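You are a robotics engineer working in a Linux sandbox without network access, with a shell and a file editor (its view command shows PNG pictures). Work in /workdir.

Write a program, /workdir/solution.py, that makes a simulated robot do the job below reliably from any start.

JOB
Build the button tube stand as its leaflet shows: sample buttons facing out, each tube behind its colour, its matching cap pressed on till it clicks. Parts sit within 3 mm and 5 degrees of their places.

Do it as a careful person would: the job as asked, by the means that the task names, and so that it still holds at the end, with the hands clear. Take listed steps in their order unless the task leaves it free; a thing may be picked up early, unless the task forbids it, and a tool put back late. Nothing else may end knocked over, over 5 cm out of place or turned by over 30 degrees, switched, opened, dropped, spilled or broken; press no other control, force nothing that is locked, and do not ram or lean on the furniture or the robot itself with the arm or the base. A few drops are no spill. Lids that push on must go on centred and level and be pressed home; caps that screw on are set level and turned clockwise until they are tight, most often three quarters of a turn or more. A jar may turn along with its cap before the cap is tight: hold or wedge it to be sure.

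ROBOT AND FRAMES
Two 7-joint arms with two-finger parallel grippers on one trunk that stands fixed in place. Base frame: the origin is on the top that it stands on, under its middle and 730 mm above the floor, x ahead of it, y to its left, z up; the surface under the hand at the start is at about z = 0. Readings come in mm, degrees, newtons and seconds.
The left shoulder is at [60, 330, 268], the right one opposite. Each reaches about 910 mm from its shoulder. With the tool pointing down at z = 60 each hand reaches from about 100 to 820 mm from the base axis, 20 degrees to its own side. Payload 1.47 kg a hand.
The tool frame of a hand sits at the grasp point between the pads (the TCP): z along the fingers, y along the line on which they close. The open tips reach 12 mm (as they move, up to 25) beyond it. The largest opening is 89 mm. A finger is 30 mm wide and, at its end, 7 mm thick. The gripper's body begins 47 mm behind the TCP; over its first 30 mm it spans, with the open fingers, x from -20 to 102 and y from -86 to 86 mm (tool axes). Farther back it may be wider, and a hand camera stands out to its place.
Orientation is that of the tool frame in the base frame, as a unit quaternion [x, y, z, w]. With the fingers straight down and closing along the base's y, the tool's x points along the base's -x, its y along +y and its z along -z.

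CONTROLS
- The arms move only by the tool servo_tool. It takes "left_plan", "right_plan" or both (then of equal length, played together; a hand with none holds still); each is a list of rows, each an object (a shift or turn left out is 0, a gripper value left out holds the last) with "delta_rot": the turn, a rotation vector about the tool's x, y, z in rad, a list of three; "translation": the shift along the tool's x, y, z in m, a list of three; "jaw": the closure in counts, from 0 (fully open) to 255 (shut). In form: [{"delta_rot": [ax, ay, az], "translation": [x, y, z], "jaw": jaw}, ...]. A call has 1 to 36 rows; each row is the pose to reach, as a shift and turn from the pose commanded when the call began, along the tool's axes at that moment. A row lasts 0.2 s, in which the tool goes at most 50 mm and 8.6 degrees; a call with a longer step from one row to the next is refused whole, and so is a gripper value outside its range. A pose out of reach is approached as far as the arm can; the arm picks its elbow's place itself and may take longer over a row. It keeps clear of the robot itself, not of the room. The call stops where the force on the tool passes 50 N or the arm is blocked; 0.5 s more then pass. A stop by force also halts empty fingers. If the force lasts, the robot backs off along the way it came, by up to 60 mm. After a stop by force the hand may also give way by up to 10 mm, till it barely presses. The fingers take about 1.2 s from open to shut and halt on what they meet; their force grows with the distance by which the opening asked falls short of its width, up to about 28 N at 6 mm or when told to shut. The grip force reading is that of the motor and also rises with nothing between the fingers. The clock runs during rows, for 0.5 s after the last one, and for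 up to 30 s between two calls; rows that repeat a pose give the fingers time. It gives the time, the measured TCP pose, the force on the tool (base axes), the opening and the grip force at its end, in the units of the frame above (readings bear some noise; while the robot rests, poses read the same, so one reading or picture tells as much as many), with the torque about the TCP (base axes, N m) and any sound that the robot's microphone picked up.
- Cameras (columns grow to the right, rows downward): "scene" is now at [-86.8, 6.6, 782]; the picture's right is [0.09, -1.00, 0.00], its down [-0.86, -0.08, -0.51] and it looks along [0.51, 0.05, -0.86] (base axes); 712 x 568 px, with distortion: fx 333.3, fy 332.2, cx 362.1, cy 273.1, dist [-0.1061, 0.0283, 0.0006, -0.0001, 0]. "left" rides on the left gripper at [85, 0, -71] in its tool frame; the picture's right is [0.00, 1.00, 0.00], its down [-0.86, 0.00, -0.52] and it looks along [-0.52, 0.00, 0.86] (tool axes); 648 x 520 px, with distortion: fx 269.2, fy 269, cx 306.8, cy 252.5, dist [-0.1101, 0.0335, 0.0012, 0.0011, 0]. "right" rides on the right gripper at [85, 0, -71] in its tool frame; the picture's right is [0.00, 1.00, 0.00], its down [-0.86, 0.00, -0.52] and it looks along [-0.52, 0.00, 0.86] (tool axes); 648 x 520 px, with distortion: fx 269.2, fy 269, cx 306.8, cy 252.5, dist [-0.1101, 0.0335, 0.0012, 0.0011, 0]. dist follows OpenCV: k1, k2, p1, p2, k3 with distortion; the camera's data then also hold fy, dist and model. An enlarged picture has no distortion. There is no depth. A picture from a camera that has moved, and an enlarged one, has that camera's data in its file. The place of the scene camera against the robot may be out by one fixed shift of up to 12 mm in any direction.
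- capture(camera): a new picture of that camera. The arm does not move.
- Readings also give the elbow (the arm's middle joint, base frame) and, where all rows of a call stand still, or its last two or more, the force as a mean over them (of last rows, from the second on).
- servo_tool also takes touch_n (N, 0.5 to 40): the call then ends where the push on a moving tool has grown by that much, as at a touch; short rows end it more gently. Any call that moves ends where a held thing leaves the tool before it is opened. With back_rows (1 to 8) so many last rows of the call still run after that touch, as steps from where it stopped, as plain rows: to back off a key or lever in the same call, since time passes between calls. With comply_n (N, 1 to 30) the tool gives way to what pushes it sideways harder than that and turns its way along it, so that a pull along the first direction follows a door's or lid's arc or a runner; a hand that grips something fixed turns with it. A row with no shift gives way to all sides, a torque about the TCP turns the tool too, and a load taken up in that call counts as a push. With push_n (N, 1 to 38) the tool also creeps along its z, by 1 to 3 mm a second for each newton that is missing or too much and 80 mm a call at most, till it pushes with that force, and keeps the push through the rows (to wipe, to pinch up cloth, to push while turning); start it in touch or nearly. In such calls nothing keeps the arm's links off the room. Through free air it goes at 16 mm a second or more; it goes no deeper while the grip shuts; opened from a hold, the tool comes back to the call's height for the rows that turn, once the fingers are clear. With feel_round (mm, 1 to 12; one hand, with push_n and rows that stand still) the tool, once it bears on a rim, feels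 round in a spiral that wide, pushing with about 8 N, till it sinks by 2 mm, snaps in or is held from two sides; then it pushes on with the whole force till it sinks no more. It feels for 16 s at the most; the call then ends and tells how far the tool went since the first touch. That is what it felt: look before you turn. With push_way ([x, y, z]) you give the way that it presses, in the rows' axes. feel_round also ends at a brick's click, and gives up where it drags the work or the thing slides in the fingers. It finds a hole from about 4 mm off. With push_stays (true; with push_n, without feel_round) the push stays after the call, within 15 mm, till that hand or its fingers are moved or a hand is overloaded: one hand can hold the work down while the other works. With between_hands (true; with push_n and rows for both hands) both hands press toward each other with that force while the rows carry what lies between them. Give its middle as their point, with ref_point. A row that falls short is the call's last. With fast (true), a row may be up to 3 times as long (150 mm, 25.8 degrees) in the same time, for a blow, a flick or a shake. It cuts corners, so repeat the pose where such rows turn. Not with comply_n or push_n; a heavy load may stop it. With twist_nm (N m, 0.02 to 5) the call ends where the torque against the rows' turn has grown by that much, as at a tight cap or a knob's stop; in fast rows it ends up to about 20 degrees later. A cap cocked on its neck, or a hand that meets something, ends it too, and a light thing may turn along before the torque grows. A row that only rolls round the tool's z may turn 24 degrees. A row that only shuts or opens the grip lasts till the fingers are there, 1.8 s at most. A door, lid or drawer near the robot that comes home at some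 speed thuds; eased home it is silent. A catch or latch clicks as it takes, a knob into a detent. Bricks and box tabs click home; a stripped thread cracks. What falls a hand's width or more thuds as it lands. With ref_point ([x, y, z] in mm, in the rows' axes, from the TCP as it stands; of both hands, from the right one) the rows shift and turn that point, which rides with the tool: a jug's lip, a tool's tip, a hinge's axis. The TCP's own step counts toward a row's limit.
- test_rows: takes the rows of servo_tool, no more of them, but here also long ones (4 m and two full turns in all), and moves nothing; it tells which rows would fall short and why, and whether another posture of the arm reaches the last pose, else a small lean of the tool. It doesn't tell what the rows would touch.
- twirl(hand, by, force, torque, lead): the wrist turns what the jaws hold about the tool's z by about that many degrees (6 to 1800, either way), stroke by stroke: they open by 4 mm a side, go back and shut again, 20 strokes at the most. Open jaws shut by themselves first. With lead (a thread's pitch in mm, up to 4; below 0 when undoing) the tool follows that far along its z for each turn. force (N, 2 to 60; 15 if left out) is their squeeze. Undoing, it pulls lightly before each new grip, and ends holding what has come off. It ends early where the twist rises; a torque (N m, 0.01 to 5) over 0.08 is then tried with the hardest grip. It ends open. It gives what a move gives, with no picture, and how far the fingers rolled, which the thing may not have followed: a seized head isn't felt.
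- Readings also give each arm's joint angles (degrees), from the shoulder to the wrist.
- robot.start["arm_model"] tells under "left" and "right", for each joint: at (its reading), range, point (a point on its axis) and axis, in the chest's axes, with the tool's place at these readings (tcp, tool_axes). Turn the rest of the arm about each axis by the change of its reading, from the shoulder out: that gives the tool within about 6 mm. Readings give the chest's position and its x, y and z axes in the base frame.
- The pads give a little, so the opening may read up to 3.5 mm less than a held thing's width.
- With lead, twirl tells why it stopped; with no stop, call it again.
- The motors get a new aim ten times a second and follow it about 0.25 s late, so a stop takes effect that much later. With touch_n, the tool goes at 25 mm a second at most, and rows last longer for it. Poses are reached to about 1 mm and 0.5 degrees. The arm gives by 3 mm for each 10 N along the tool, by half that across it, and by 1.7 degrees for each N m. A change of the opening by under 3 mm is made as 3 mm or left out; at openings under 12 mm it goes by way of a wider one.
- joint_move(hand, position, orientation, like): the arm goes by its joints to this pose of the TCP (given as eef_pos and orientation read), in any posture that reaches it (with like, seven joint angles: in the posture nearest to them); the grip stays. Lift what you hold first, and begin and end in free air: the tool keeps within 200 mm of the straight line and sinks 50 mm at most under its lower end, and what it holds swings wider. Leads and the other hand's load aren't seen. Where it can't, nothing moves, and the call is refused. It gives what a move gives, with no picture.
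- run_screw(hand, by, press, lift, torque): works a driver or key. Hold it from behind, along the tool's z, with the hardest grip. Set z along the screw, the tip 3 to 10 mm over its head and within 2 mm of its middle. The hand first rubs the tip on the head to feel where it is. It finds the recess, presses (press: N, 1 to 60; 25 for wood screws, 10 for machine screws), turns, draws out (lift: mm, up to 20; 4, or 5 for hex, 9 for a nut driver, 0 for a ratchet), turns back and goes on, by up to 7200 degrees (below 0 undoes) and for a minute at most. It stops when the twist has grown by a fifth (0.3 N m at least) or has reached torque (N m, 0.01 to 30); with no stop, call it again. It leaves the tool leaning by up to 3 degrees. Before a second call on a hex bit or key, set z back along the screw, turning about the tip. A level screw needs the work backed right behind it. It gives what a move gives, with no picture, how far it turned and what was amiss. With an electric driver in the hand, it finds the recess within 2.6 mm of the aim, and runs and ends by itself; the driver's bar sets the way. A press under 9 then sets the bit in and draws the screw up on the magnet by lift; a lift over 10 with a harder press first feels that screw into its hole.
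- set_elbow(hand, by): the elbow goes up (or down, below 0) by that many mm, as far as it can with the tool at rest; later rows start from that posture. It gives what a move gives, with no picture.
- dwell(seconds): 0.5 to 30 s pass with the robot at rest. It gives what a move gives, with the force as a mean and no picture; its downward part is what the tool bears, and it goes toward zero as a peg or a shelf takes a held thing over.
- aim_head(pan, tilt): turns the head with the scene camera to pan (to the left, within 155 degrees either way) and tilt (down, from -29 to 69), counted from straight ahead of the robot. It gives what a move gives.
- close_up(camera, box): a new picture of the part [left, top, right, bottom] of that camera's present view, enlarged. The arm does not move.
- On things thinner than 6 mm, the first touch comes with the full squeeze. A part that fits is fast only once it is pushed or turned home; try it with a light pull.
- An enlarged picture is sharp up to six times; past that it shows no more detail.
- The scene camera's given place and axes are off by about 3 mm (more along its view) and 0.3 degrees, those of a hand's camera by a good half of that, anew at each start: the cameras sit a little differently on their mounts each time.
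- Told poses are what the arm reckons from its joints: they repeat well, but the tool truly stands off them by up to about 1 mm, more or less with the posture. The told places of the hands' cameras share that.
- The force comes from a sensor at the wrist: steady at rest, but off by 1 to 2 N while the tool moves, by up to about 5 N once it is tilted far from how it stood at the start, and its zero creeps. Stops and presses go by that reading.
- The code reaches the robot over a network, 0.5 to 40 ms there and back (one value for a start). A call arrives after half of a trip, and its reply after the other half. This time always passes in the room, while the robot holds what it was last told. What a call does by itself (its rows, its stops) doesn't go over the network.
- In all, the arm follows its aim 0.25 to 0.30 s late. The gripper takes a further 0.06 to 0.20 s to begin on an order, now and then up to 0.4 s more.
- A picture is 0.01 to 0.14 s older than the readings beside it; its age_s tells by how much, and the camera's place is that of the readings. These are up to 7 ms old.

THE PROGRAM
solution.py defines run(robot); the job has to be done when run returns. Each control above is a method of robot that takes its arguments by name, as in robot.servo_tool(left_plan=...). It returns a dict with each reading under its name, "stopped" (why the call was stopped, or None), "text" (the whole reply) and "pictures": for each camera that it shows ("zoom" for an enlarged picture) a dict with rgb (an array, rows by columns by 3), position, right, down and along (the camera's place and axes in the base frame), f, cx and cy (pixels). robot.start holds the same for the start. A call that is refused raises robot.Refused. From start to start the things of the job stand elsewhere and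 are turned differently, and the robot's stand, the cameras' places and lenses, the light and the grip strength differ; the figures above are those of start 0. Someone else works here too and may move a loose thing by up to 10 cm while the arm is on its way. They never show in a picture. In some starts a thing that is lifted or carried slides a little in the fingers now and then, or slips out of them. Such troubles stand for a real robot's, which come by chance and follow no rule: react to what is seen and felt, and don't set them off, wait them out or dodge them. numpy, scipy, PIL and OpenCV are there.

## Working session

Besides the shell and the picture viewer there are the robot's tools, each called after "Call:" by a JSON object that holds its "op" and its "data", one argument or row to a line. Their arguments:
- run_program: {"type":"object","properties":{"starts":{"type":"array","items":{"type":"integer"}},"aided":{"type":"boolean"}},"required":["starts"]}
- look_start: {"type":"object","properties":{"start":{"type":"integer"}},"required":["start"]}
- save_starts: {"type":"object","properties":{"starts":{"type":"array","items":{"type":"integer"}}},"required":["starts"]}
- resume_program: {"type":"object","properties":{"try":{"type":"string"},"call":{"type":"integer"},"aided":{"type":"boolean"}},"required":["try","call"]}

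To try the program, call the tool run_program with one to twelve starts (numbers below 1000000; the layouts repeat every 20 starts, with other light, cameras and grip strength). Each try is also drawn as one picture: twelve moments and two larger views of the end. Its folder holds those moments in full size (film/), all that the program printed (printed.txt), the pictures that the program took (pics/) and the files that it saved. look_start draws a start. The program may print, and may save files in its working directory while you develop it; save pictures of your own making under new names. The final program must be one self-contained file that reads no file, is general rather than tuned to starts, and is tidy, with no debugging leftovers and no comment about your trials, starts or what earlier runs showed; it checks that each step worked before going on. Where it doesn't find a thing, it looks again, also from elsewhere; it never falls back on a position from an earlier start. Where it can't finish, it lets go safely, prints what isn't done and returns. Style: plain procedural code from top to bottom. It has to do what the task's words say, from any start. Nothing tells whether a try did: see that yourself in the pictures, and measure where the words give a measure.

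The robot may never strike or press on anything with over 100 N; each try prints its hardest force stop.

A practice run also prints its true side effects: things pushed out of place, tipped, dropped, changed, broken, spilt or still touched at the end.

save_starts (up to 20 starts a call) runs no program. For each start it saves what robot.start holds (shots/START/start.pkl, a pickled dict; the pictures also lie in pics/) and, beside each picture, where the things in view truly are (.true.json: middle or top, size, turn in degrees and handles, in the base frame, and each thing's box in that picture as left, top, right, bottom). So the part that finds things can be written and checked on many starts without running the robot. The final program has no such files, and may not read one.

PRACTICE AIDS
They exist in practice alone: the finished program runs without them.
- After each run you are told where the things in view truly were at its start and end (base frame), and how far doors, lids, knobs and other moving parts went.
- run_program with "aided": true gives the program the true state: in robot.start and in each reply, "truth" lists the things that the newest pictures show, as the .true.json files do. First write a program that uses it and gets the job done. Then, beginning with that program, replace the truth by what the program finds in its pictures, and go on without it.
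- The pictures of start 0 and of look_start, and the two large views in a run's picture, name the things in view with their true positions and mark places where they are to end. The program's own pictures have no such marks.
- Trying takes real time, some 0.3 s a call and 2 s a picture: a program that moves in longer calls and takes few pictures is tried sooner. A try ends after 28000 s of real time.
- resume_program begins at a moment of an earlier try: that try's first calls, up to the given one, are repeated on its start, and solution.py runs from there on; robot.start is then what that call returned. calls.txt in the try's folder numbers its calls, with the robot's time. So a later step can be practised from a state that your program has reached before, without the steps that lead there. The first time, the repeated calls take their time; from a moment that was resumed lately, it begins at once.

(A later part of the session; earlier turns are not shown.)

```bash
cd /workdir && cat src/p2_view.py src/p3_find.py
```

```text
# ---------------------------------------------------------------- pictures

def view_of(picture, tool=None, mount=CAMERA_PLACE, opening=0):
    """A picture with its camera; a hand's camera is placed from the tool's position."""
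    u, _, v = np.linalg.svd(np.array([picture[key] for key in ("right", "down", "along")], float))
    view = SimpleNamespace(
        axes=u @ v, eye=np.array(picture["position"], float), tool=None, hand=[], looks={},
        focal=np.array([picture["f"], picture.get("fy", picture["f"])]),
        centre=np.array([picture["cx"], picture["cy"]]), lens=np.array(picture.get("dist", [0.0] * 5), float),
        rgb=cv2.GaussianBlur(np.asarray(picture["rgb"], np.float32), (0, 0), 0.8))
    rows, columns = view.rgb.shape[:2]
    grid = np.dstack(np.meshgrid(np.arange(1.5, columns, 4), np.arange(1.5, rows, 4)))
    view.rays = rays(view, grid.reshape(-1, 2))
    view.grid = grid.shape[:2]
    if tool is not None:
        view.tool = pose_at(tool[:3, 3], view.axes.T @ CAMERA_AXES)
        view.eye = carry_points(view.tool, mount)
        blocks = hand_blocks(opening)[:4] + [((-22, 38), (0, 86), (-77, -46))]
        view.hand = moved_solids(block_model(blocks, 50), view.tool, 1.0)
    view.open = ~covered(view, view.hand)
    view.grey, view.on_mat = mat_colour(view)
    return view


def mat_colour(view):
    """The grey of the mat as it is lit round each pixel, and how much mat lies round it."""
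    small = cv2.resize(view.rgb, view.grid[::-1], interpolation=cv2.INTER_AREA) + 1
    places = on_level(view, view.rays, MAT)[:, :2]
    mat = ((places > WORK_AREA[0]) & (places < WORK_AREA[1])).all(1).reshape(view.grid)
    mat &= cv2.resize(view.open.astype(np.uint8), view.grid[::-1]) > 0
    pale = mat & (np.ptp(small, axis=2) < 0.2 * small.max(2)) & (small.max(2) > 45)
    grey = np.median(small[pale], axis=0) if pale.sum() > 100 else np.full(3, 130.0)
    ratio = small / grey
    mat &= (np.ptp(ratio, axis=2) < 0.08 * ratio.max(2)) & (np.abs(np.log(ratio.mean(2))) < 0.35)
    sums = cv2.GaussianBlur(np.dstack([small * mat[..., None], mat]).astype(np.float32), (0, 0), 9)
    sums = cv2.resize(sums, view.rgb.shape[1::-1])
    return (sums[..., :3] + 0.02 * grey) / (sums[..., 3:] + 0.02), sums[..., 3]


def on_level(view, sights, heights):
    """Where lines of sight come down to those heights."""
    return view.eye + sights * ((heights - view.eye[2]) / np.minimum(sights[:, 2], -0.01))[:, None]


def project(view, points):
    seen = (points - view.eye) @ view.axes.T
    flat = seen[..., :2] / np.maximum(seen[..., 2:], 1)
    if view.lens.any():
        k1, k2, p1, p2, k3 = view.lens
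        square = np.minimum((flat * flat).sum(-1, keepdims=True), 9)
        sideways = 2 * (flat @ [p2, p1])[..., None]
        flat = flat * (1 + square * (k1 + square * (k2 + square * k3)) + sideways) + square * [p2, p1]
    return flat * view.focal + view.centre


def rays(view, pixels):
    lens = np.array([[view.focal[0], 0, view.centre[0]], [0, view.focal[1], view.centre[1]], [0, 0, 1]])
    flat = cv2.undistortPointsIter(pixels[:, None].astype(float), lens, view.lens, None, None, (1, 12, 0))[:, 0]
    return unit(np.c_[flat, np.ones(len(flat))] @ view.axes)


def covered(view, solids):
    """The pixels that show one of the solids."""
    mask = hidden(view.eye, view.eye + 2000 * view.rays, solids).reshape(view.grid)
    return cv2.resize(mask.astype(np.float32), view.rgb.shape[1::-1]) > 0.3


def pixels_of(view, points):
    """Row and column of each point, and whether the picture shows that place."""
    column, row = np.moveaxis(np.rint(project(view, points)), -1, 0)
    rows, columns = view.open.shape
    at = np.clip(row, 0, rows - 1).astype(int), np.clip(column, 0, columns - 1).astype(int)
    return at, (row == at[0]) & (column == at[1]) & view.open[at]


def ramp(value, zero, one):
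    return np.clip((value - zero) / (one - zero), 0, 1)


def likeness(view, colour):
    """How much each pixel looks like that colour (0 to 1), judged against the grey mat."""
    if colour not in view.looks:
        hue, strength, light = cv2.split(cv2.cvtColor((view.rgb / view.grey).astype(np.float32), cv2.COLOR_RGB2HSV))
        off = np.abs((hue - HUES.get(colour, 0) + 180) % 360 - 180)
        if colour == "white":
            ivory = ramp(off, 55, 35) * ramp(strength, 0.025, 0.06) * ramp(light, 0.55, 0.8)
            like = np.maximum(0.8 * ivory, ramp(light, 1.1, 1.4)) * ramp(strength, 0.22, 0.14)
        elif colour == "black":
            like = ramp(light, 0.9, 0.55) * ramp(strength * light, 0.2, 0.12)
        elif colour == "brown":
            like = ramp(off, 22, 12) * ramp(strength, 0.15, 0.28) * ramp(light, 1.7, 1.2)
        elif colour == "orange":
            like = ramp(off, 16, 8) * ramp(strength, 0.3, 0.58) * ramp(light, 0.45, 0.8)
        else:
            like = ramp(off, 30, 18) * ramp(strength, 0.1, 0.28) * ramp(light, 0.15, 0.3)
        view.looks[colour] = like
    return view.looks[colour]


# ---------------------------------------------------------------- matching models to pictures

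def outline_score(shape, poses, view, like, reach):
    """For each pose: is the part's colour just inside its outline, and another just outside? (like < 0: unknown)"""
    point, way, first, second, out = np.moveaxis(shape.edges, 1, 0)
    eyes = np.einsum("nji,nj->ni", poses[:, :3, :3], view.eye - poses[:, :3, 3])
    pose, edge = np.nonzero((eyes @ first.T > (first * point).sum(1)) != (eyes @ second.T > (second * point).sum(1)))
    across = unit(np.cross(way[edge], point[edge] - eyes[pose]))
    across *= reach * np.sign(np.einsum("ni,ni->n", across, out[edge]))[:, None]
    turns = poses[pose, :3, :3]
    places = np.einsum("nij,nj->ni", turns, point[edge]) + poses[pose, :3, 3]
    across = np.einsum("nij,nj->ni", turns, across)
    (inner, inner_seen), (outer, outer_seen) = pixels_of(view, places - across), pixels_of(view, places + across)
    inside, outside = view.rgb[inner], view.rgb[outer]
    contrast = ramp(np.abs(inside - outside).sum(1) / (inside + outside + 10).sum(1), 0.02, 0.14)
    seen = inner_seen & outer_seen & (like[inner] >= 0)
    merit = like[inner] * (0.2 + 0.8 * contrast) * (1 - 0.3 * np.maximum(like[outer], 0))
    return np.array([np.bincount(pose, merit * seen, len(poses)), np.bincount(pose, 0.4 + 0.6 * seen, len(poses))])


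def jostled(poses, slack, dice, axes=None):
    """The poses, shifted along and turned about some of the axes (else their level ones) by about slack."""
    axes = level_axes(poses) if axes is None else axes
    noise = dice.normal(size=(len(poses), 6)) * slack * (dice.random((len(poses), 6)) < 0.6)
    shifts, turns = (axes @ noise[:, :3, None])[..., 0], (axes @ noise[:, 3:, None])[..., 0]
    result = poses.copy()
    result[:, :3, 3] += shifts
    result[:, :3, :3] = Rotation.from_rotvec(turns, degrees=True).as_matrix() @ poses[:, :3, :3]
    return result


def scores_of(kind, poses, views, likes, reach=1.5):
    total, count = np.hstack([sum(outline_score(model(kind, False), batch, *both, reach) for both in zip(views, likes))
                              for batch in np.split(poses, range(500, len(poses), 500))])
    return total / count


def best_match(kind, guesses, views, likes, slack, axes=None):
    """Breeds the guessed poses toward the one that fits the pictures best: (pose, score)."""
    dice = np.random.default_rng(0)
    poses = guesses
    for reach, scale in ((4, 1), (4, 1), (3, 1), (3, 0.7), (3, 0.5), (2.5, 0.3), (2, 0.2), (1.5, 0.1), (1.5, 0)):
        scores = scores_of(kind, poses, views, likes, reach)
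        poses = poses[np.argsort(-scores)[:max(8, int(50 * scale))]]
        young = jostled(np.repeat(poses, 400 // len(poses), 0), np.multiply(slack, scale), dice, axes)
        poses = np.concatenate([poses, young])
    return poses[0], scores.max()


def edge_offsets(shape, pose, view, others, reach):
    """Visible edge points, the way across each, how far off the picture's edge lies, its clearness and blur."""
    point, way, first, second, _ = np.moveaxis(shape.edges @ pose[:3, :3].T, 1, 0)
    point = point + pose[:3, 3]
    sight = unit(view.eye - point)
    faces = [(normal * sight).sum(1) > 0 for normal in (first, second)]
    keep = np.where((first * second).sum(1) > 0.8, faces[0] != faces[1], faces[0] | faces[1])
    keep &= ~hidden(view.eye, point, moved_solids(shape, pose, -0.2) + others)
    point, across = point[keep], unit(np.cross(way, sight))[keep]
    pixel = np.linalg.norm(point - view.eye, axis=1) / view.focal[0]
    steps = np.linspace(-1, 1, 31)
    span = np.maximum(reach, 3 * pixel)
    track = project(view, point[:, None] + (span[:, None] * steps)[..., None] * across[:, None]).astype(np.float32)
    keep = ((track > 1) & (track < np.subtract(view.rgb.shape[1::-1], 2))).all((1, 2))
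    if not keep.any():
        return point[keep], across[keep], span[keep], span[keep], span[keep]
    point, across, pixel, span, track = point[keep], across[keep], pixel[keep], span[keep], track[keep]
    colours = cv2.remap(view.rgb, track, None, cv2.INTER_CUBIC)
    slope = np.linalg.norm(gaussian_filter1d(colours, 1.2, axis=1, order=1, mode="nearest"), axis=2)
    slope *= (15 * pixel / span / (colours.mean((1, 2)) + 15))[:, None]
    peaks = (slope[:, 1:-1] > slope[:, :-2]) & (slope[:, 1:-1] >= slope[:, 2:])
    merit = peaks * np.sqrt(slope[:, 1:-1]) * np.exp(-1.5 * steps[1:-1] ** 2)
    best, index = merit.argmax(1) + 1, np.arange(len(point))
    before, top, after = (slope[index, best + k] for k in (-1, 0, 1))
    offset = span * (steps[best] + np.clip((before - after) / np.minimum(before - 2 * top + after, -1e-9), -1, 1) / 30)
    return point, across, offset, peaks.any(1) * ramp(top, 0.015, 0.08), 0.3 + pixel


def edges_in(shape, pose, views, others, reach):
    found = [edge_offsets(shape, pose, view, others + view.hand, reach) for view in views]
    return [np.concatenate(column) for column in zip(*found)]


def support(shape, pose, views, others, normal=(0, 0, 0)):
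    """The share of a model's edges that the pictures bear out; with a normal, of those that place it in that plane."""
    _, across, offset, clear, blur = edges_in(shape, pose, views, others, 1.5)
    weight = 1.1 - (across @ normal) ** 2
    return (weight * clear * np.exp(-(offset / blur / 0.7) ** 2)).sum() / (weight.sum() + 3)


def fit(shape, pose, views, others, slack, axes=np.eye(3), prior=None, reaches=(2.5, 1.8, 1.2, 0.8, 0.8)):
    """Moves a model onto the edges in the pictures, held to the prior by slack."""
    prior = pose if prior is None else prior
    both = np.kron(np.eye(2), axes)
    pull = both @ np.diag((np.maximum(slack, 1e-3) * np.repeat([1, np.pi / 180], 3)) ** -2.0) @ both.T
    for reach in reaches:
        point, across, offset, clear, blur = edges_in(shape, pose, views, others, reach)
        slopes = np.c_[across, np.cross(point - pose[:3, 3], across)]
        back = np.r_[prior[:3, 3] - pose[:3, 3], Rotation.from_matrix(prior[:3, :3] @ pose[:3, :3].T).as_rotvec()]
        change = np.zeros(6)
        for tolerance in (reach, reach / 2, reach / 4, reach / 4):
            trust = slopes.T * clear / blur ** 2 / (1 + ((offset - slopes @ change) / tolerance) ** 2) / 4
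            change = np.linalg.solve(trust @ slopes + pull, trust @ offset + pull @ back)
        pose = pose_at(pose[:3, 3] + change[:3], Rotation.from_rotvec(change[3:]).as_matrix() @ pose[:3, :3])
    return pose


# ---------------------------------------------------------------- finding parts in pictures

def solids_of(parts, but=None, grow=0.0):
    return [solid for part in parts if part is not but and part.pose is not None
            for solid in moved_solids(model(part.kind, False), part.pose, grow)]


def evidence(part, parts, view):
    """The part's colour in a picture: doubtful off the mat and on large parts, unknown on parts of that colour."""
    alike = [other for other in parts if other.colour == part.colour]
    large = [other for other in parts if other.kind in LONG]
    like = likeness(view, part.colour) * view.open * (1 - 0.4 * covered(view, solids_of(large, part, 1)))
    return np.where(covered(view, solids_of(alike, part, 3)), -1, like * (0.4 + 0.6 * ramp(view.on_mat, 0.05, 0.2)))


def guesses_in(view, like, rotation, heights, dice):
    """Poses on the patches of colour in a picture, turned along the patches' borders."""
    patches = cv2.morphologyEx((like > 0.3).astype(np.uint8), cv2.MORPH_OPEN, np.ones((2, 2)))
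    if not patches.any():
        return np.zeros((0, 4, 4))
    places = on_level(view, rays(view, dice.choice(np.argwhere(patches)[:, ::-1], len(heights))), heights)
    borders = np.vstack(cv2.findContours(patches, cv2.RETR_LIST, cv2.CHAIN_APPROX_NONE)[0])[:, 0]
    first = dice.integers(len(borders), size=len(heights))
    second = (first + dice.integers(10, 80, len(heights))) % len(borders)
    chords = on_level(view, rays(view, borders[second]), heights) - on_level(view, rays(view, borders[first]), heights)
    poses = np.tile(np.eye(4), (len(heights), 1, 1))
    poses[:, :3, :3] = spin("z", np.degrees(np.arctan2(chords[:, 0], -chords[:, 1]))) @ rotation
    poses[:, :3, 3] = places
    return poses[((places[:, :2] > WORK_AREA[0]) & (places[:, :2] < WORK_AREA[1])).all(1)]


def flat_slack(part, pose, shift, turn):
    """Slack for a part that only slides and turns on what it rests on."""
    return np.array([shift, shift, 0, 0, 0, 0 if part.kind in ROUND and abs(pose[2, 2]) > 0.95 else turn])


def best_fit(part, parts, views, starts, slack):
    """Fits the part from each of these poses: the one that the pictures bear out best, and its support."""
    shape, others = model(part.kind), solids_of(parts, part)
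    poses = [fit(shape, start, views, others, slack) for start in starts]
    return max(((pose, support(shape, pose, views, others)) for pose in poses), key=lambda entry: entry[1])


def search(job, part, views, seeds=()):
    """The pose that fits the pictures best, and its merit; a stray part may also lie, lean or rest on other things."""
    dice = np.random.default_rng(0)
    likes = [evidence(part, job.parts, view) for view in views]
    count = 3000 if part.stray or part.colour in ("brown", "white", "black") else 600
    matches = [(seed, True) for seed in seeds]
    for (axis, angle, height), loose in product(STANCES[part.kind][:None if part.stray else 1], {False, part.stray}):
        heights = height + loose * (86 * dice.random(count) ** 2 - 6)
        guesses = np.concatenate([guesses_in(*both, spin(axis, angle), heights, dice) for both in zip(views, likes)])
        guesses = guesses[guesses[:, 0, 3] < job.back]
        tilts = np.array([0, 0, 0, 4, 20, 0] if part.kind in LONG else [0, 0, 0, 20, 20, 0]) * loose
        slack = np.add([4, 35, 4 * loose, 0, 0, 1.5] if part.kind in LONG else [4, 4, 4 * loose, 0, 0, 15], tilts / 2)
        if len(guesses):
            matches.append((best_match(part.kind, jostled(guesses, tilts, dice), views, likes, slack)[0], loose))
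    found = [(None, 0)]
    for pose, loose in matches:
        start = right_way_round(part, pose, views) if part.kind == "strip" else pose
        pose, share = best_fit(part, job.parts, views, [start], np.full(6, 3) if loose else flat_slack(part, pose, 3, 2))
        score = scores_of(part.kind, np.array([pose, start]), views, likes).max()
        if pose[0, 3] < job.back and carry_points(pose, body(part.kind))[:, 2].min() > -3:
            found.append((pose, np.sqrt(score * share) * (0.95 if loose else 1)))
    return max(found, key=lambda entry: entry[1])


def track(part, parts, views, shift=2.0):
    """The pose of a part near where it is thought to be, or None if it is not seen there."""
    likes = [likeness(view, part.colour) for view in views]
    turn = 0.4 if part.kind in LONG else 3
    match, score = best_match(part.kind, part.pose[None], views, likes, flat_slack(part, part.pose, shift, turn))
    starts = [match, part.pose]
    if part.kind not in LONG:
        starts += [shifted(part.pose, (x, y, 0)) for x, y in circle(5, 4)]
    pose, share = best_fit(part, parts, views, starts, flat_slack(part, match, 3, 2) + 0.5 * part.stray)
    return pose if score > 0.08 and share > SEEN[part.kind] else None


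def samples_on(pose, views):
    """The colour of each sample button of a strip at that pose, and how well each matches."""
    spots = carry_points(pose, [[(-6, at + y, 5 + z) for y, z in circle(12, 8)] for at in ROW])
    table = np.zeros((len(ROW), len(COLOURS)))
    weight = 0.1
    for view in views:
        at, seen = pixels_of(view, spots)
        facing = ramp(unit(pose[:3, 3] - view.eye) @ pose[:3, 0], 0, 0.4)
        table += facing * np.transpose([(likeness(view, colour)[at] * seen).mean(1) for colour in COLOURS])
        weight += facing * seen.mean()
    places, colours = linear_sum_assignment(-table)
    return [COLOURS[index] for index in colours], table[places, colours] / max(weight, 1)


def right_way_round(strip, pose, views):
    """Turns and slides a pose of the strip so that it has the sample buttons where they are seen.

    A strip that shows no buttons lies on them, and a fall doesn't swap its ends.
    """
    def merit(candidate):
        as_before = strip.pose is not None and candidate[:3, 1] @ strip.pose[:3, 1] > 0
        return (samples_on(candidate, views)[1].sum() + 2 * (candidate[2, 0] > 0.5) + as_before
                + 3 * min(candidate[2, 2], 0) - gap(candidate, pose)[0] / 100)

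    turns = [np.eye(3)] + [spin(axis, 180) for axis in "xyz"]
    return max((pose @ pose_at((0, along, 0), turn) for turn in turns for along in range(-20, 21, 2)), key=merit)


def camera_mount(picture, tool, opening):
    """The place of a hand's camera in the tool frame, from the finger tips in its picture."""
    view = view_of(picture, tool, CAMERA_PLACE, opening)
    view.hand = []
    tips = block_model(hand_blocks(opening)[:1], 1.5)
    point, _, first, second, _ = np.moveaxis(tips.edges, 1, 0)
    facing = [(normal * (CAMERA_PLACE - point)).sum(1) > 0 for normal in (first, second)]
    tips.edges = tips.edges[(facing[0] != facing[1]) & (point[:, 2] > -4)]
    axes = view.tool[:3, :3]
    seen = fit(tips, view.tool, [view], [], [3, 3, 3, 0, 0, 0], axes, reaches=(5, 4, 3, 2, 1.2, 0.8))
    return CAMERA_PLACE - (seen - view.tool)[:3, 3] @ axes + (0.7, 0, -1.3)  # the tips' edges are rounded off
```

```bash
cd /workdir && cat src/p4_move.py src/p5_look.py
```

```text
# ---------------------------------------------------------------- moving the hands

def command(job, control, **arguments):
    reply = getattr(job.robot, control)(**arguments)
    if "left_eef_pos" in reply:
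        job.now = reply
        job.heard += str(reply.get("heard", ""))
    return reply


def tool_of(job, hand):
    return pose_at(job.now[hand + "_eef_pos"], Rotation.from_quat(job.now[hand + "_orientation"]).as_matrix())


def width_of(job, hand):
    return job.now[hand + "_gripper_width"]


def jaw_counts(opening):
    return round(np.interp(opening, [0, 26, 46.7, 68.1, 88.8], [255, 180, 120, 60, 0]))


def downward(heading):
    """Fingers down; the camera is on the right at heading 90, ahead at 180 and on the left at 270."""
    return spin("z", heading) @ np.diag([-1.0, 1.0, -1.0])


def heading_of(tool):
    return np.degrees(np.arctan2(-tool[0, 1], tool[1, 1])) % 360


def play(job, hand, rows, goal, **options):
    """Plays rows that end at the goal and keeps track of the commanded pose.

    A small miss is mostly the arm's scatter; a large one means that the commanded pose is elsewhere.
    """
    command(job, "servo_tool", **{hand + "_plan": rows}, **options)
    miss = np.linalg.inv(goal) @ tool_of(job, hand)
    shift, turn = miss[:3, 3], Rotation.from_matrix(miss[:3, :3]).as_rotvec(degrees=True)
    shift = shift * (0.25 + 0.75 * ramp(np.linalg.norm(shift), 0.8, 1.6))
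    turn = turn * (0.25 + 0.75 * ramp(np.linalg.norm(turn), 0.4, 0.8))
    job.aims[hand] = goal @ pose_at(shift, Rotation.from_rotvec(turn, degrees=True).as_matrix())


def move(job, hand, goal, step=40, opening=None, **options):
    """Moves in a straight line; True if the hand got there."""
    way = np.linalg.inv(job.aims[hand]) @ goal
    shift, turn = way[:3, 3], Rotation.from_matrix(way[:3, :3]).as_rotvec()
    count = min(36, int(max(np.linalg.norm(shift) / step, np.degrees(np.linalg.norm(turn)) / 8)) + 1)
    rows = [{"translation": list(shift * share / 1000), "delta_rot": list(turn * share)}
            for share in np.arange(1, count + 1) / count]
    if opening is not None:
        rows[0]["jaw"] = jaw_counts(opening)
        rows += [{**rows[-1]}] * max(0, int(abs(opening - width_of(job, hand)) / 14) - count)
    play(job, hand, rows, goal, **options)
    return gap(goal, tool_of(job, hand))[0] < (3 if job.now["stopped"] else 8)


def settle(job, hand, goal, **options):
    """Moves as exactly as the arm can; True if the hand got there."""
    for _ in range(3):
        if not move(job, hand, goal, **options):
            return False
        distance, angle = gap(goal, tool_of(job, hand))
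        if distance < 1 and angle < 0.5:
            break
    return True


def set_jaws(job, hand, opening):
    command(job, "servo_tool", **{hand + "_plan": [{"jaw": jaw_counts(opening)}]})


def easy_posture(hand, tool):
    """Joint angles near those that reach the pose with the elbow up."""
    side = SIDE[hand]
    x, y, z = tool[:3, 3] - 246.7 * tool[:3, 2] - (60, side * 330, 268.2)
    swivel, out = -side * np.degrees(np.arctan2(y, x)), np.hypot(x, y) - 76
    upper, lower, span = np.hypot(52.5, 293), np.hypot(77.5, 342.5), np.hypot(out, z)
    lift = np.arctan2(out, z) - np.arccos(np.clip((upper ** 2 + span ** 2 - lower ** 2) / (2 * upper * span), -1, 1))
    bend = np.arccos(np.clip((span ** 2 - upper ** 2 - lower ** 2) / (2 * upper * lower), -1, 1))
    shoulder, forearm = np.degrees([lift - np.arctan2(52.5, 293), lift + bend + np.arctan2(77.5, 342.5)])
    roll = (swivel + side * heading_of(tool)) % 360 - 180
    return [float(angle) for angle in (swivel, shoulder, 0, forearm - shoulder, 0, 180 - forearm, roll)]


def swing(job, hand, goal):
    """Goes through free air, by the joints if it can, into an easy posture at the goal; True if it got there."""
    job.parked.discard(hand)
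    try:
        command(job, "joint_move", hand=hand, position=list(goal[:3, 3]), like=easy_posture(hand, goal),
                orientation=list(Rotation.from_matrix(goal[:3, :3]).as_quat()))
    except job.robot.Refused:
        return move(job, hand, goal)
    job.aims[hand] = tool_of(job, hand) if job.now["stopped"] else goal
    return not job.now["stopped"]


def rise(job, hand, height):
    if job.aims[hand][2, 3] < height - 5:
        move(job, hand, at_height(job.aims[hand], height), 25)


def park(job, hand):
    if hand not in job.parked:
        rise(job, hand, TRAVEL + 50)
        swing(job, hand, pose_at((300, SIDE[hand] * 450, 330), downward(180 - SIDE[hand] * 90)))
        job.parked.add(hand)


def travel(job, hand, goal, opening=None):
    """Takes an empty hand over the kit and down to the goal; True if it got there."""
    park(job, OTHER[hand])
    far = hand in job.parked or gap(job.aims[hand], goal)[1] > 100
    height = TRAVEL + 50 * far
    above = at_height(goal, max(goal[2, 3], height))
    rise(job, hand, height)
    if far:
        swing(job, hand, above)
        above = at_height(goal, max(goal[2, 3], TRAVEL))
    arrived = move(job, hand, above, opening=opening)
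    return arrived and (goal[2, 3] >= TRAVEL or move(job, hand, goal, touch_n=6))


def strain(hand, pose):
    """How far a place lies beyond the ring that a hand reaches with ease."""
    span = np.hypot(pose[0, 3] - 60, pose[1, 3] - SIDE[hand] * 330)
    return max(215 - span, span - 640)


def hand_for(*poses):
    return min(SIDE, key=lambda hand: max(strain(hand, pose) for pose in poses))



# ---------------------------------------------------------------- looking round

def look(job, hand):
    picture = command(job, "capture", camera=hand)["pictures"][hand]
    return view_of(picture, tool_of(job, hand), job.mounts[hand], width_of(job, hand))


def look_down(job, place, height, heading=180, hand=None):
    """A picture from a hand over that place."""
    tool = pose_at((np.clip(place[0], 230, 500), place[1], height), downward(heading))
    hand = hand or hand_for(tool)
    travel(job, hand, tool, 88)
    return look(job, hand)


def overview(job, place, half_sizes):
    """The scene camera's enlarged picture of the room round a place."""
    for hand in SIDE:
        park(job, hand)
    corners = project(job.scene, place + np.array(list(product((-1, 1), repeat=3))) * half_sizes)
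    size = np.array(job.scene.rgb.shape[1::-1])
    box = np.r_[np.clip(corners.min(0), 0, size - 60), np.clip(corners.max(0), 60, size)]
    view = view_of(command(job, "close_up", camera="scene", box=list(box))["pictures"]["zoom"])
    view.eye += job.scene_shift
    return view


def look_over(job, middle):
    """Pictures of the whole kit from above, and last one from the head."""
    views = [look_down(job, middle + (0, y, 0), 260) for y in ACROSS]
    return views + [overview(job, (*middle[:2], 40), (180, max(ACROSS) + 100, 50))]


def look_round(job, place):
    """Pictures of a place from its four sides."""
    hand = hand_for(pose_at(place))
    views = [look_down(job, place + downward(heading) @ (35, 0, 0), 220, heading, hand)
             for heading in (90, 180, 270)[::SIDE[hand]]]
    return views + [overview(job, (*place[:2], 40), (150, 200, 50))]


def middle_of(job):
    return job.base.pose[:3, 3] + (100, 0, 0)


def leaflet(job):
    """The room that the leaflet may take up, leaning back behind the kit."""
    foot = pose_at((job.back, middle_of(job)[1], 0), spin("y", 30))
    return joined([prism(oblong(10, 460, (5, 0)), 0, 310, 12, foot)])


def find_base(job):
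    """Finds the base with the scene camera, turning the head if need be."""
    for pan in (None, 0, 35, -35):
        if pan is not None:
            command(job, "aim_head", pan=pan, tilt=58)
        job.scene = view_of(command(job, "capture", camera="scene")["pictures"]["scene"])
        pose, merit = search(job, job.base, [job.scene])
        if merit > FOUND["base"]:
            job.base.pose = pose
            return True
    return False


def align_cameras(job, views):
    """Measures the base with the hands' cameras and sets the scene camera's place by it."""
    *from_hands, scene = views
    in_scene = job.base.pose = search(job, job.base, [scene])[0]
    job.base.pose = None if in_scene is None else track(job.base, [], from_hands, 8)
    if job.base.pose is None:
        return False
    in_scene = pose_at(in_scene[:3, 3], job.base.pose[:3, :3])
    in_scene = fit(model("base"), in_scene, [scene], [], [10, 10, 10, 0, 0, 0])
    job.scene_shift = (job.base.pose - in_scene)[:3, 3]
    scene.eye += job.scene_shift
    return True


def relocate(job, part, seeds=()):
    """Looks for a part round its last place, then all over the table, and again where it shows; True if found."""
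    part.stray = not part.seated
    place = None if part.pose is None else part.pose[:3, 3]
    for attempt in range(5):
        views = look_over(job, middle_of(job) - (20 * attempt, 0, 0)) if place is None else look_round(job, place)
        for view in views:
            view.open &= ~covered(view, leaflet(job).solids)
        pose, merit = search(job, part, views, seeds)
        if merit > FOUND[part.kind] and place is not None and np.linalg.norm((pose[:3, 3] - place)[:2]) < 70:
            set_pose(job, part, pose)
            return True
        place = pose[:3, 3] if merit > FOUND[part.kind] * (0.6 if place is None else 1) else None
    print("I can't find the", part.name)
    return False


def set_pose(job, part, pose):
    """Notes a part's pose; the parts of the stand move as one."""
    if not part.seated:
        part.pose = pose
        return
    change = pose @ np.linalg.inv(part.pose)
    for other in job.parts:
        if other.seated:
            other.pose = change @ other.pose


def read_samples(job):
    """Gives each tube and cap the place behind the sample button of its colour."""
    strip = job.strip
    views = [overview(job, strip.pose[:3, 3], (60, 160, 30))]
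    for _ in range(2):
        colours, matches = samples_on(strip.pose, views)
        if np.sort(matches)[1] > 0.25:
            for part in job.parts:
                if part.kind in ROUND:
                    part.seat[1, 3] = ROW[colours.index(part.colour)]
            return True
        views += [look_down(job, carry_points(strip.pose, (x, 0, 0)) - (85, 0, 0), 200) for x in (-90, 90)]
        strip.pose = right_way_round(strip, strip.pose, views)
    print("I can't tell the sample buttons apart")
    return False


def survey(job):
    """Finds all parts and works out their seats."""
    for hand in SIDE:
        park(job, hand)
    for _ in range(2):
        views = find_base(job) and look_over(job, middle_of(job))
        if views and align_cameras(job, views):
            break
    else:
        print("I can't find the base")
        return False
    for part in sorted(job.parts[1:], key=lambda part: part.kind in ("end", "tube")):
        pose, merit = search(job, part, views)
        if merit > FOUND[part.kind]:
            part.pose = pose
        elif not relocate(job, part):
            return False
        part.home = part.pose
    first, second = job.ends
    if (first.pose - second.pose)[:3, 3] @ job.base.pose[:3, 1] < 0:
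        first.seat, second.seat = second.seat, first.seat
    job.back = max(part.pose[0, 3] for part in job.parts) + 50
    return read_samples(job)
```

```bash
cd /workdir && cat src/p6_pick.py
```

```text
# ---------------------------------------------------------------- choosing a grip

def obstacles(job, part):
    """Points on all other parts and on the blocks that the parts came on."""
    points = [carry_points(other.pose, body(other.kind)) for other in job.parts if other is not part]
    for other in job.parts:
        size, places = RESTS.get(other.kind, (None, []))
        points += [carry_points(at_height(other.home, MAT + 6), outside(size) + (0, y, 0)) for y in places]
    return np.vstack(points)


def hand_points(tool, opening):
    return carry_points(tool, block_model(hand_blocks(opening), 8).edges[:, 0])


def clearance(tool, opening, points):
    """How far the hand stays from the points, on its way in along its fingers too."""
    local = (points - tool[:3, 3]) @ tool[:3, :3]
    x, y, z = local[:, 0], np.abs(local[:, 1]), local[:, 2]
    gaps = [np.maximum(0, [np.maximum(xs[0] - x, x - xs[1]), y - ys[1], z - zs[1]]) for xs, ys, zs in hand_blocks(opening)]
    return np.linalg.norm(gaps, axis=1).min(initial=100)


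def new_grip(pose, width, opening, by_top):
    """A way to take a part, with the tool's pose in the part's frame."""
    return SimpleNamespace(pose=pose, width=width, opening=opening, by_top=by_top)


def top_grips(kind):
    """The grips in which a part can be set into the stand."""
    handling = HANDLING[kind]
    return [new_grip(pose_at(handling.point, downward(heading)), handling.width, handling.opening, True)
            for heading in handling.headings]


def side_grips(kind):
    """Grips for a part that has fallen over; fingers and camera leave its top free for the other hand."""
    if kind in LONG:
        frames = [pose_at((0, y, 0), spin("y", angle)) for y in (-75, -100, -125) for angle in (90, -90)]
    else:
        frames = [pose_at((0, 0, z), spin("x", 90)) for z in ((-14, -24, -34) if kind == "tube" else (-14,))]
        frames += [pose_at((0, 0, -6), spin("x", 180))] * (kind == "cap")
    grips = []
    for frame, turn in product(frames, range(0, 360, 15 if kind in ROUND else 180 if kind in LONG else 90)):
        frame = pose_at(rotation=spin("z", turn)) @ frame
        width, _, thickness = np.ptp(body(kind) @ frame[:3, :3], axis=0)
        depth = tip_reach(width) + (0.5 - thickness / 2 if thickness < 40 else 8)
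        grips.append(new_grip(frame @ pose_at((0, 0, depth), downward(90)), width, width + 14, False))
    return grips


def best_grip(job, part, pose, points):
    """The grip that is clearest of the points, the mat and the leaflet, for a part at that pose, or None."""
    points = points[np.linalg.norm(points - pose[:3, 3], axis=1) < 300]
    behind = np.array([(job.back + 0.58 * z, pose[1, 3] + y, z) for y in range(-150, 151, 15) for z in range(0, 261, 13)])
    floor = min(MAT, carry_points(pose, body(part.kind))[:, 2].min()) + 0.5
    ranked = []
    for grip, over in product(top_grips(part.kind) + side_grips(part.kind), (0, 180)[:1 + (part.kind == "tube")]):
        start = pose @ pose_at(rotation=spin("x", over))
        tool = start @ grip.pose
        if lean(tool, -1) > 55:
            continue
        back = max(0, floor - hand_points(tool, grip.width)[:, 2].min()) / -tool[2, 2]
        tool = tool @ pose_at((0, 0, -back))
        merit = 10 * grip.by_top + min(clearance(tool, grip.opening, behind), 10) / 3 - lean(tool, -1) / 10 - back / 2
        merit -= np.clip(abs(heading_of(tool) - 180) - 90, 0, 32) / 4 + abs(heading_of(tool) - 90) / 100
        merit -= 6 * sum(gap(tool, other)[0] < 10 and gap(tool, other)[1] < 25 for other in part.failed_grips)
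        for opening in (grip.opening, grip.width + 7) * int(back < 10):
            room = clearance(tool, opening, points)
            choice = new_grip(grip.pose @ pose_at((0, 0, -back)), grip.width, opening, grip.by_top)
            choice.start, choice.room = start, room
            choice.merit = merit + min(room, 10) - 20 * (room < 1) - 0.7 * (grip.opening - opening)
            ranked.append(choice)
    return max(ranked, key=lambda choice: choice.merit, default=None)


# ---------------------------------------------------------------- taking and carrying a part

def close_on(job, hand, part, grip):
    """Goes in from the hover and shuts the fingers on a part; True if they hold something of its width."""
    move(job, hand, part.pose @ grip.pose, touch_n=6)
    short = (np.linalg.inv(part.pose @ grip.pose) @ tool_of(job, hand))[2, 3]
    if short > -4:
        set_jaws(job, hand, 0)
        if abs(width_of(job, hand) - grip.width) < 3.5:
            held = np.linalg.inv(grip.pose @ pose_at((0, 0, short)))
            job.hold = SimpleNamespace(hand=hand, part=part, pose=held, width=grip.width, by_top=grip.by_top,
                                       origin=part.pose)
            return True
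        set_jaws(job, hand, grip.opening)
    move(job, hand, part.pose @ grip.pose @ pose_at((0, 0, -HOVER)))
    return False


def let_go(job, hold):
    if job.hold is hold:
        job.hold = None
    set_jaws(job, hold.hand, 15 if hold.width < 11 else hold.width + 14)
    move(job, hold.hand, job.aims[hold.hand] @ pose_at((0, 0, -HOVER - 10)), 20)


def pick(job, part, hand, grip):
    """Looks at the part once more from close by and grips it; True if it is in the hand."""
    hover = grip.pose @ pose_at((0, 0, -HOVER))
    if travel(job, hand, part.pose @ hover, grip.opening):
        pose = track(part, job.parts, [look(job, hand)])
        if pose is not None and gap(pose, part.pose)[0] < 10:
            part.pose = pose
            move(job, hand, pose @ hover)
            if close_on(job, hand, part, grip):
                return True
    part.failed_grips.append(part.pose @ grip.pose)
    return False


def still_held(job):
    """Keeps the held part's pose up to date, and notes when it has slipped out."""
    hold = job.hold
    hold.part.pose = tool_of(job, hold.hand) @ hold.pose
    if "left the tool" in (job.now["stopped"] or ""):
        command(job, "dwell", seconds=1)
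    if abs(width_of(job, hold.hand) - hold.width) > 3.5:
        print("The", hold.part.name, "slipped out")
        let_go(job, hold)
    return job.hold is not None


def carry(job, pose, mover=move, **options):
    """Takes the held part to that pose; True if it got there and is still held."""
    arrived = mover(job, job.hold.hand, pose @ np.linalg.inv(job.hold.pose), **options)
    return still_held(job) and arrived


def carrying_height(job, part, start, end):
    """The height at which the part passes over all that stands near the way between two poses."""
    points = obstacles(job, part)
    start, way = start[:2, 3], (end - start)[:2, 3]
    along = np.clip((points[:, :2] - start) @ way / (way @ way + 1), 0, 1)
    near = np.linalg.norm(points[:, :2] - start - along[:, None] * way, axis=1) < max(SIZES[part.kind][:2]) / 2 + 25
    below = -(body(part.kind) @ part.pose[2, :3]).min()
    return np.max(points[near, 2], initial=MAT + 22) + 17 + max(below, SIZES[part.kind][2] / 2)


def in_free_air(job, rotation):
    """A pose high over the middle of the table, in reach of both hands."""
    return pose_at((job.back - 150, middle_of(job)[1] / 2, 260), rotation)


def turn_in_free_air(job, rotation):
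    part = job.hold.part
    aloft = in_free_air(job, part.pose[:3, :3])
    return (carry(job, at_height(part.pose, aloft[2, 3]), step=30) and carry(job, aloft, step=30)
            and carry(job, in_free_air(job, rotation), swing))


def convey(job, stops, least=0):
    """Lifts the held part and takes it, over all that is in the way, to above these poses in turn."""
    part = job.hold.part
    if gap(part.pose, stops[0])[1] > 100 or lean(job.aims[job.hold.hand], -1) > 30:
        if not turn_in_free_air(job, stops[0][:3, :3]):
            return False
    height = max(least, *(carrying_height(job, part, *leg) for leg in zip([part.pose] + stops, stops)))
    return (carry(job, at_height(part.pose, height), step=20)
            and all(carry(job, at_height(stop, height), step=30) for stop in stops))


def measure_hold(job, view):
    """Measures how the part sits between the fingers, which centre it but may let it slide down."""
    shape, axes = model(job.hold.part.kind), view.tool[:3, :3]
    ranked = []
    for aside, down in product((0, -3, 3), (0, 3, 6, 9, 12, 15)):
        start = shifted(view.tool @ job.hold.pose, axes @ (aside, 0, down))
        pose = fit(shape, start, [view], [], [1.2, 0.1, 1 if down else 0.3, 0.05, 0.2, 0.05], axes)
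        ranked.append((support(shape, pose, [view], [], axes[:, 1]) - 0.3 * bool(down) - 0.2 * bool(aside), pose))
    job.hold.part.pose = max(ranked, key=lambda entry: entry[0])[1]
    job.hold.pose = np.linalg.inv(view.tool) @ job.hold.part.pose


def hand_over(job):
    """Passes the held part to the other hand, which takes it by its top; True if that hand has it."""
    first, part = job.hold, job.hold.part
    taker, side, top = OTHER[first.hand], SIDE[first.hand], first.pose[:3, 2]
    tilt = np.degrees(np.arccos(np.clip(-top[2], -1, 1))) / 2
    tools = [spin("x", -side * tilt) @ downward(heading) for heading in (180, 90, 270, 0)]
    tool = max(tools, key=lambda tool: round(-side * (tool @ top)[1], 1))
    if not turn_in_free_air(job, tool @ first.pose[:3, :3]):
        return False
    measure_hold(job, look(job, first.hand))
    giver = hand_points(job.aims[first.hand], first.width + 14)
    grip = max(top_grips(part.kind), key=lambda grip: min(clearance(part.pose @ grip.pose, grip.opening, giver), 12)
               + (part.pose @ grip.pose)[:3, 0] @ (1, 0, 0.5))
    hover = part.pose @ grip.pose @ pose_at((0, 0, -HOVER))
    swing(job, taker, shifted(hover, (0, -side * 90, 20)))
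    if not (move(job, taker, hover, opening=grip.opening) and settle(job, taker, hover) and still_held(job)):
        return False
    if not close_on(job, taker, part, grip):
        return False
    job.hold.origin = part.home
    let_go(job, first)
    move(job, first.hand, shifted(job.aims[first.hand], (0, side * 90, 20)))
    park(job, first.hand)
    return still_held(job)


def held_by_top(job):
    """A tube's top is its open end: there the holes in the last button show dark, not hazy behind glass."""
    hold = job.hold
    if hold.by_top and hold.part.kind == "tube" and hold.part.stray:
        view = look(job, hold.hand)
        measure_hold(job, view)
        spots = [(x, y, 43) for size in range(1, 13) for x, y in circle(size, 6 * size)]
        shades = view.rgb[pixels_of(view, carry_points(hold.part.pose, spots))[0]].sum(1)
        if shades.min() > 0.6 * np.median(shades):
            hold.pose, hold.by_top = hold.pose @ pose_at(rotation=spin("x", 180)), False
    return hold.by_top


def take(job, part):
    """Gets a part into a hand, in a grip in which it can be set in."""
    grip = best_grip(job, part, part.pose, obstacles(job, part))
    if grip is None:
        return False
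    part.pose, seat = grip.start, seat_of(job, part)
    hand = min(SIDE, key=lambda hand: max(strain(hand, part.pose), strain(hand if grip.by_top else OTHER[hand], seat)))
    if not pick(job, part, hand, grip):
        return False
    for _ in range(3):
        if held_by_top(job):
            return True
        if not (still_held(job) and hand_over(job)):
            break
    return False


def put_back(job):
    """Sets the held part down, by touch, where it came from."""
    part, origin = job.hold.part, job.hold.origin
    park(job, OTHER[job.hold.hand])
    convey(job, [origin])
    if job.hold:
        carry(job, at_height(part.pose, origin[2, 3] - 15), step=20, touch_n=5)
    if job.hold:
        let_go(job, job.hold)
```

```bash
cd /workdir && cat src/p7_place.py src/p8_run.py; cat dev/wrap.py
```

```text
# ---------------------------------------------------------------- setting a part in

def seat_of(job, part):
    """Where the part belongs: on the base, in the plate's hole or on its tube, as these stand."""
    return part.carrier.pose @ np.linalg.inv(part.carrier.seat) @ part.seat


def seats_of(job, part):
    """The part's seat in all the turns that its shape allows."""
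    turns = range(0, 360, 2 if part.kind in ROUND else 360 if part.kind == "strip" else 180)
    return [seat_of(job, part) @ pose_at(rotation=spin("z", turn)) for turn in turns]


def turned_seat(job, part):
    """The held part's seat, turned so that the hand has an easy heading and its camera sees the seat."""
    wanted = np.clip(heading_of(job.aims[job.hold.hand]), 100, 260)
    if part.kind in ROUND:
        wanted = (heading_of(job.base.pose) + 90) % 180
    return min(seats_of(job, part), key=lambda seat: abs(heading_of(seat @ np.linalg.inv(job.hold.pose)) - wanted))


def bring(job, part):
    """Takes the held part beside its seat, over the free mat as far as may be."""
    seat, axes = turned_seat(job, part), job.base.pose[:3, :3]
    beside = shifted(seat, axes @ (*HANDLING[part.kind].aside, 0))
    stops = [shifted(beside, axes @ (62, 0, 0))] * (part.kind in ROUND) + [beside]
    return convey(job, stops, seat[2, 3] + HANDLING[part.kind].depth + 8)


def measure_stand(job, view):
    """Measures where the stand is; False if it is not seen."""
    frame = job.plate if job.plate.seated else job.base
    pose = track(frame, job.parts, [view], 1.5)
    if pose is not None:
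        set_pose(job, frame, pose)
    return pose is not None


def feel_round(job, width):
    hand = job.hold.hand
    play(job, hand, [{}] * 2, job.aims[hand], push_n=8, feel_round=width)
    return still_held(job)


def lower_into(job, part, seat):
    """Lowers the held part by touch; on a rim it pushes harder, then feels round. True if its seat has it."""
    def height():
        return part.pose[2, 3] - seat[2, 3]

    for feels_left in (2, 1, 0):
        for force in (5, 12):
            if job.hold and height() > HOME[part.kind]:
                carry(job, at_height(job.aims[job.hold.hand] @ job.hold.pose, seat[2, 3] - 3), step=20, touch_n=force)
        before = height()
        if not (job.hold and feels_left and before > HOME[part.kind] and feel_round(job, 4) and height() < before - 2):
            break
    return job.hold is not None and height() < HANDLING[part.kind].depth - 4


def hook_in_strip(job, strip, seat):
    """Dips one corner of the strip into the groove, slides it to the groove's end and levels the strip."""
    end = np.sign(job.hold.pose[0, 1])
    corner = pose_at((0, 140 * end, -22))

    def strip_at(side, along, up, pitch):
        return seat @ corner @ pose_at((side, along * end, up), spin("x", -pitch * end)) @ np.linalg.inv(corner)

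    if not carry(job, strip_at(0, -3.5, 22, 3), settle, step=15):
        return False
    if not carry(job, strip_at(0, -3.5, 6, 3), step=20, touch_n=4) and not (job.hold and feel_round(job, 3)):
        return False
    side = (np.linalg.inv(seat) @ strip.pose)[0, 3]
    for pose, force in ((strip_at(side, 1.3, 4, 3), 6), (strip_at(side, 0.5, 2, 0), 8)):
        if job.hold:
            carry(job, pose, touch_n=force)
    return job.hold is not None


def press_held_cap(job):
    """Presses the held cap till it clicks, and takes the load off again."""
    hand = job.hold.hand
    if "snap" not in job.heard:
        move(job, hand, shifted(job.aims[hand], (0, 0, -13)), 20, touch_n=22)
    if job.now[hand + "_wrist_force"][2] > 6:
        move(job, hand, shifted(job.aims[hand], (0, 0, 3)))


def press_cap(job, cap):
    """Unless it has clicked, presses a cap that lies on its tube with the shut fingers; True if it has clicked."""
    if "snap" not in job.heard:
        above = pose_at((*seat_of(job, cap)[:2, 3], TRAVEL), downward(90))
        hand = hand_for(above)
        if travel(job, hand, above, 0):
            move(job, hand, at_height(above, seat_of(job, cap)[2, 3] + 20), 20, touch_n=32)
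            move(job, hand, above, 20)
    return "snap" in job.heard


def set_in(job, part):
    """Sets the held part into its seat and lets go of it; True if it is felt and seen, or heard, to be home."""
    hand = job.hold.hand
    for _ in range(2):
        if not (job.hold and bring(job, part)):
            return False
        view = look(job, hand)
        measure_hold(job, view)
        if not measure_stand(job, view):
            return False
        if part.kind == "cap":
            tube = part.carrier
            tube.pose = fit(model("tube"), seat_of(job, tube), [view], solids_of(job.parts, tube), [1, 1, 0, 0, 0, 0])
        seat, job.heard = turned_seat(job, part), ""
        ready = carry(job, at_height(seat, part.pose[2, 3]), settle)
        if ready and (part.kind != "strip" or hook_in_strip(job, part, seat)) and lower_into(job, part, seat):
            break
    else:
        return False
    if part.kind == "cap":
        press_held_cap(job)
        let_go(job, job.hold)
        return press_cap(job, part)
    let_go(job, job.hold)
    view = look(job, hand)
    return (part.pose[2, 3] - seat[2, 3] < HOME[part.kind] and measure_stand(job, view)
            and best_fit(part, job.parts, [view], [seat_of(job, part)], np.full(6, 0.6))[1] > SEEN[part.kind])


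# ---------------------------------------------------------------- the job

def new_part(name, kind, colour, seat, carrier):
    """A part with its seat in the base's frame, and the part that carries it there."""
    return SimpleNamespace(name=name, kind=kind, colour=colour, seat=pose_at(seat), carrier=carrier,
                           pose=None, home=None, seated=carrier is None, stray=False, failed_grips=[])


def new_job(robot):
    """The parts in the leaflet's order, and what is known of the robot."""
    base = new_part("base", "base", "brown", (0, 0, 0), None)
    ends = [new_part("end piece", "end", "brown", (12, y, 35), base) for y in (153, -153)]
    plate = new_part("holed plate", "plate", "brown", (12, 0, 57), base)
    strip = new_part("sample strip", "strip", "white", (-34, 0, 20), base)
    tubes = [new_part(colour + " tube", "tube", colour, (12, 0, 43), plate) for colour in COLOURS]
    caps = [new_part(tube.colour + " cap", "cap", tube.colour, (12, 0, 86), tube) for tube in tubes]
    job = SimpleNamespace(robot=robot, now=robot.start, heard="", hold=None, parked=set(), scene_shift=np.zeros(3), back=WORK_AREA[1, 0],
                          base=base, ends=ends, plate=plate, strip=strip, parts=[base, *ends, plate, strip, *tubes, *caps])
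    job.aims = {hand: tool_of(job, hand) for hand in SIDE}
    job.mounts = {hand: camera_mount(robot.start["pictures"][hand], job.aims[hand], width_of(job, hand)) for hand in SIDE}
    return job


def found_in_seat(job, part):
    distance, angle = min((gap(part.pose, seat) for seat in seats_of(job, part)), key=lambda both: both[1])
    if part.kind == "cap":
        return distance < 7 and angle < 15 and press_cap(job, part)
    return distance < 2.5 and angle < (1 if part.kind in LONG else 4)


def build_in(job, part):
    """Takes a part and sets it in; after a mishap, finds the stand and the part anew and tries again."""
    job.heard = ""
    for _ in range(8):
        if take(job, part) and set_in(job, part):
            return True
        if job.hold:
            put_back(job)
        stand_found = measure_stand(job, look_down(job, middle_of(job) - (60, 0, 0), 220)) or relocate(job, job.base)
        if not (stand_found and relocate(job, part, [part.pose, seat_of(job, part)])):
            return False
        if found_in_seat(job, part):
            return True
    return False


def run(robot):
    job = new_job(robot)
    try:
        if survey(job):
            for part in job.parts[1:]:
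                if not build_in(job, part):
                    break
                part.pose, part.seated = seat_of(job, part), True
    except robot.Refused as refusal:
        print("The robot refused a call:", refusal)
        if job.hold:
            put_back(job)
    for hand in SIDE:
        park(job, hand)
    missing = [part.name for part in job.parts if not part.seated]
    print("Not done: " + ", ".join(missing) if missing else "The stand is built.")

# ======== dev wrapper
import warnings as _w; _w.simplefilter('ignore')
import pickle as _pk, builtins as _bi, time as _tm, traceback as _tb
np.set_printoptions(precision=2,suppress=True,linewidth=220)
_log=open('log.txt','w'); _D={'n':0,'T':{},'job':None,'tag':''}
def _p(*a): _bi.print(*a,file=_log,flush=True)
def _e(p): return Rotation.from_matrix(p[:3,:3]).as_euler('xyz',degrees=True)
def _tn(part): return {'base':'tube stand base','plate':'holed plate','strip':'sample strip','end':'end piece','tube':part.colour+' button tube','cap':part.colour+' tube cap'}[part.kind]
def _truth(part,pose=None):
    pose=part.pose if pose is None else pose
    L=[t for t in _D.get('truth',[]) if t['name']==_tn(part)]
    if not L or pose is None: return None
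    return min(L,key=lambda t:np.linalg.norm(pose[:3,3]-t['centre']))
def _err(part,pose=None):
    pose=part.pose if pose is None else pose
    t=_truth(part,pose)
    if t is None: return 'no truth'
    c=carry_points(pose,(-2,0,0)) if part.kind=='strip' else pose[:3,3]
    return f"err {c-t['centre']} yaw {(_e(pose)[2]-t['yaw'])%180-90 if part.kind not in ROUND else 0:.2f} tilt {lean(pose):.1f}/{t['tilt']}"
_command=command
def command(job,control,**a):
    _D['job']=job
    if job.now['clock']>_D.get('cap',1300): raise SystemError('time cap')
    try: r=_command(job,control,**a)
    except Exception as x: _p('   REFUSED',control,str(x)[:300]); raise
    _D['calls']=_D.get('calls',0)+1
    if 'truth' in r and control in('capture','close_up'): _D['truth']=r['truth']
    if control in('capture','close_up'):
        _D['n']+=1; pic=dict(list(r['pictures'].values())[0]); cam=a['camera']
        who=[f.name for f in _tb.extract_stack()][-8:-1]; who=(['x']+[w for w in who if w not in('look','overview','look_down','g','run','take','look_over','look_round','<listcomp>')])[-1]
        st={k:v for k,v in vars(job).items() if k not in('robot','scene','now')}
        st['now']={k:v for k,v in job.now.items() if k not in('pictures','text','truth','arm_model')}
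        name=f"{_D['n']:03d}_{_D['tag']}_{who}_{cam}"
        _pk.dump({'pic':pic,'cam':cam,'job':st,'truth':r.get('truth'),'part':_D.get('index')},open(name+'.pkl','wb')); _p('   pic',_D['calls'],name)
    elif 'left_eef_pos' in r:
        hs=[h for h in SIDE if h+'_plan' in a or a.get('hand')==h]
        for h in hs:
            t=tool_of(job,h); o={k:v for k,v in a.items() if k in('touch_n','feel_round','push_n')}
            _p(f"  {_D['calls']} {h[0]} {r['clock']} {control[:5]} at {t[:3,3]} hd {heading_of(t):.1f} ln {lean(t,-1):.1f} F {r[h+'_wrist_force']} w {width_of(job,h)} J {np.round(r[h+'_joint angles']).astype(int)}",o or '',(r['stopped'] or '')[:70],r.get('heard',''))
    return r
def _wrap(name,after):
    f=globals()[name]
    def g(*a,**k):
        r=f(*a,**k)
        try: after(r,*a,**k)
        except Exception: _p('LOGERR',_tb.format_exc())
        return r
    globals()[name]=g
_wrap('search',lambda r,job,part,*a,**k:_p('   search',part.name,f'merit {r[1]:.2f}',None if r[0] is None else (r[0][:3,3],_e(r[0])),_err(part,r[0])))
_wrap('track',lambda r,part,parts,views,*a,**k:_p('   track',part.name,*(('!! None',) if r is None else (f'sup {support(model(part.kind),r,views,solids_of(parts,part)):.2f} moved',(r-part.pose)[:3,3],_err(part,r)))))
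_wrap('measure_hold',lambda r,job,v:_p('   hold',job.hold.part.name,job.hold.pose[:3,3],_err(job.hold.part)))
_wrap('read_samples',lambda r,job:_p('   samples',r,'shift',job.scene_shift,job.mounts))
for _n in('take','set_in','relocate','lower_into','pick','found_in_seat'): _wrap(_n,lambda r,job,part,*a,_n=_n:None if r and _n not in('relocate','found_in_seat') else _p('   !!',_n,part.name,r))
_wrap('best_grip',lambda r,job,part,*a:None if not part.stray or _D.get('quiet') else _p('   grip',r and (r.by_top,r.opening,round(r.room,1),round(r.merit,1))))
_wrap('held_by_top',lambda r,job:_p('   by_top',r) if job.hold.part.stray else None)
_wrap('hand_over',lambda r,job:_p('   !! hand_over',r))
_wrap('set_in',lambda r,job,part,*a:_p('   check',part.name,r,_err(part,seat_of(job,part))))
_wrap('feel_round',lambda r,job,w:_p('   RIM',_D['tag']))
def print(*a): _p('   PRINT',*a); _bi.print(*a)
_build_in=build_in
def build_in(job,part):
    _D['tag']=part.name.replace(' ','_'); _D['index']=[p is part for p in job.parts].index(True); _p('==',part.name)
    return _build_in(job,part)
_run=run
def run(robot):
    try: _run(robot)
    except Exception: _p('CRASH',_tb.format_exc()); _bi.print('CRASH',_tb.format_exc()[-300:]); return
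    _D['tag']='final'; job=_D['job']; command(job,'close_up',camera='scene',box=[float(v) for v in np.r_[project(job.scene,job.base.pose[:3,3])-[110,80],project(job.scene,job.base.pose[:3,3])+[110,50]]])
```

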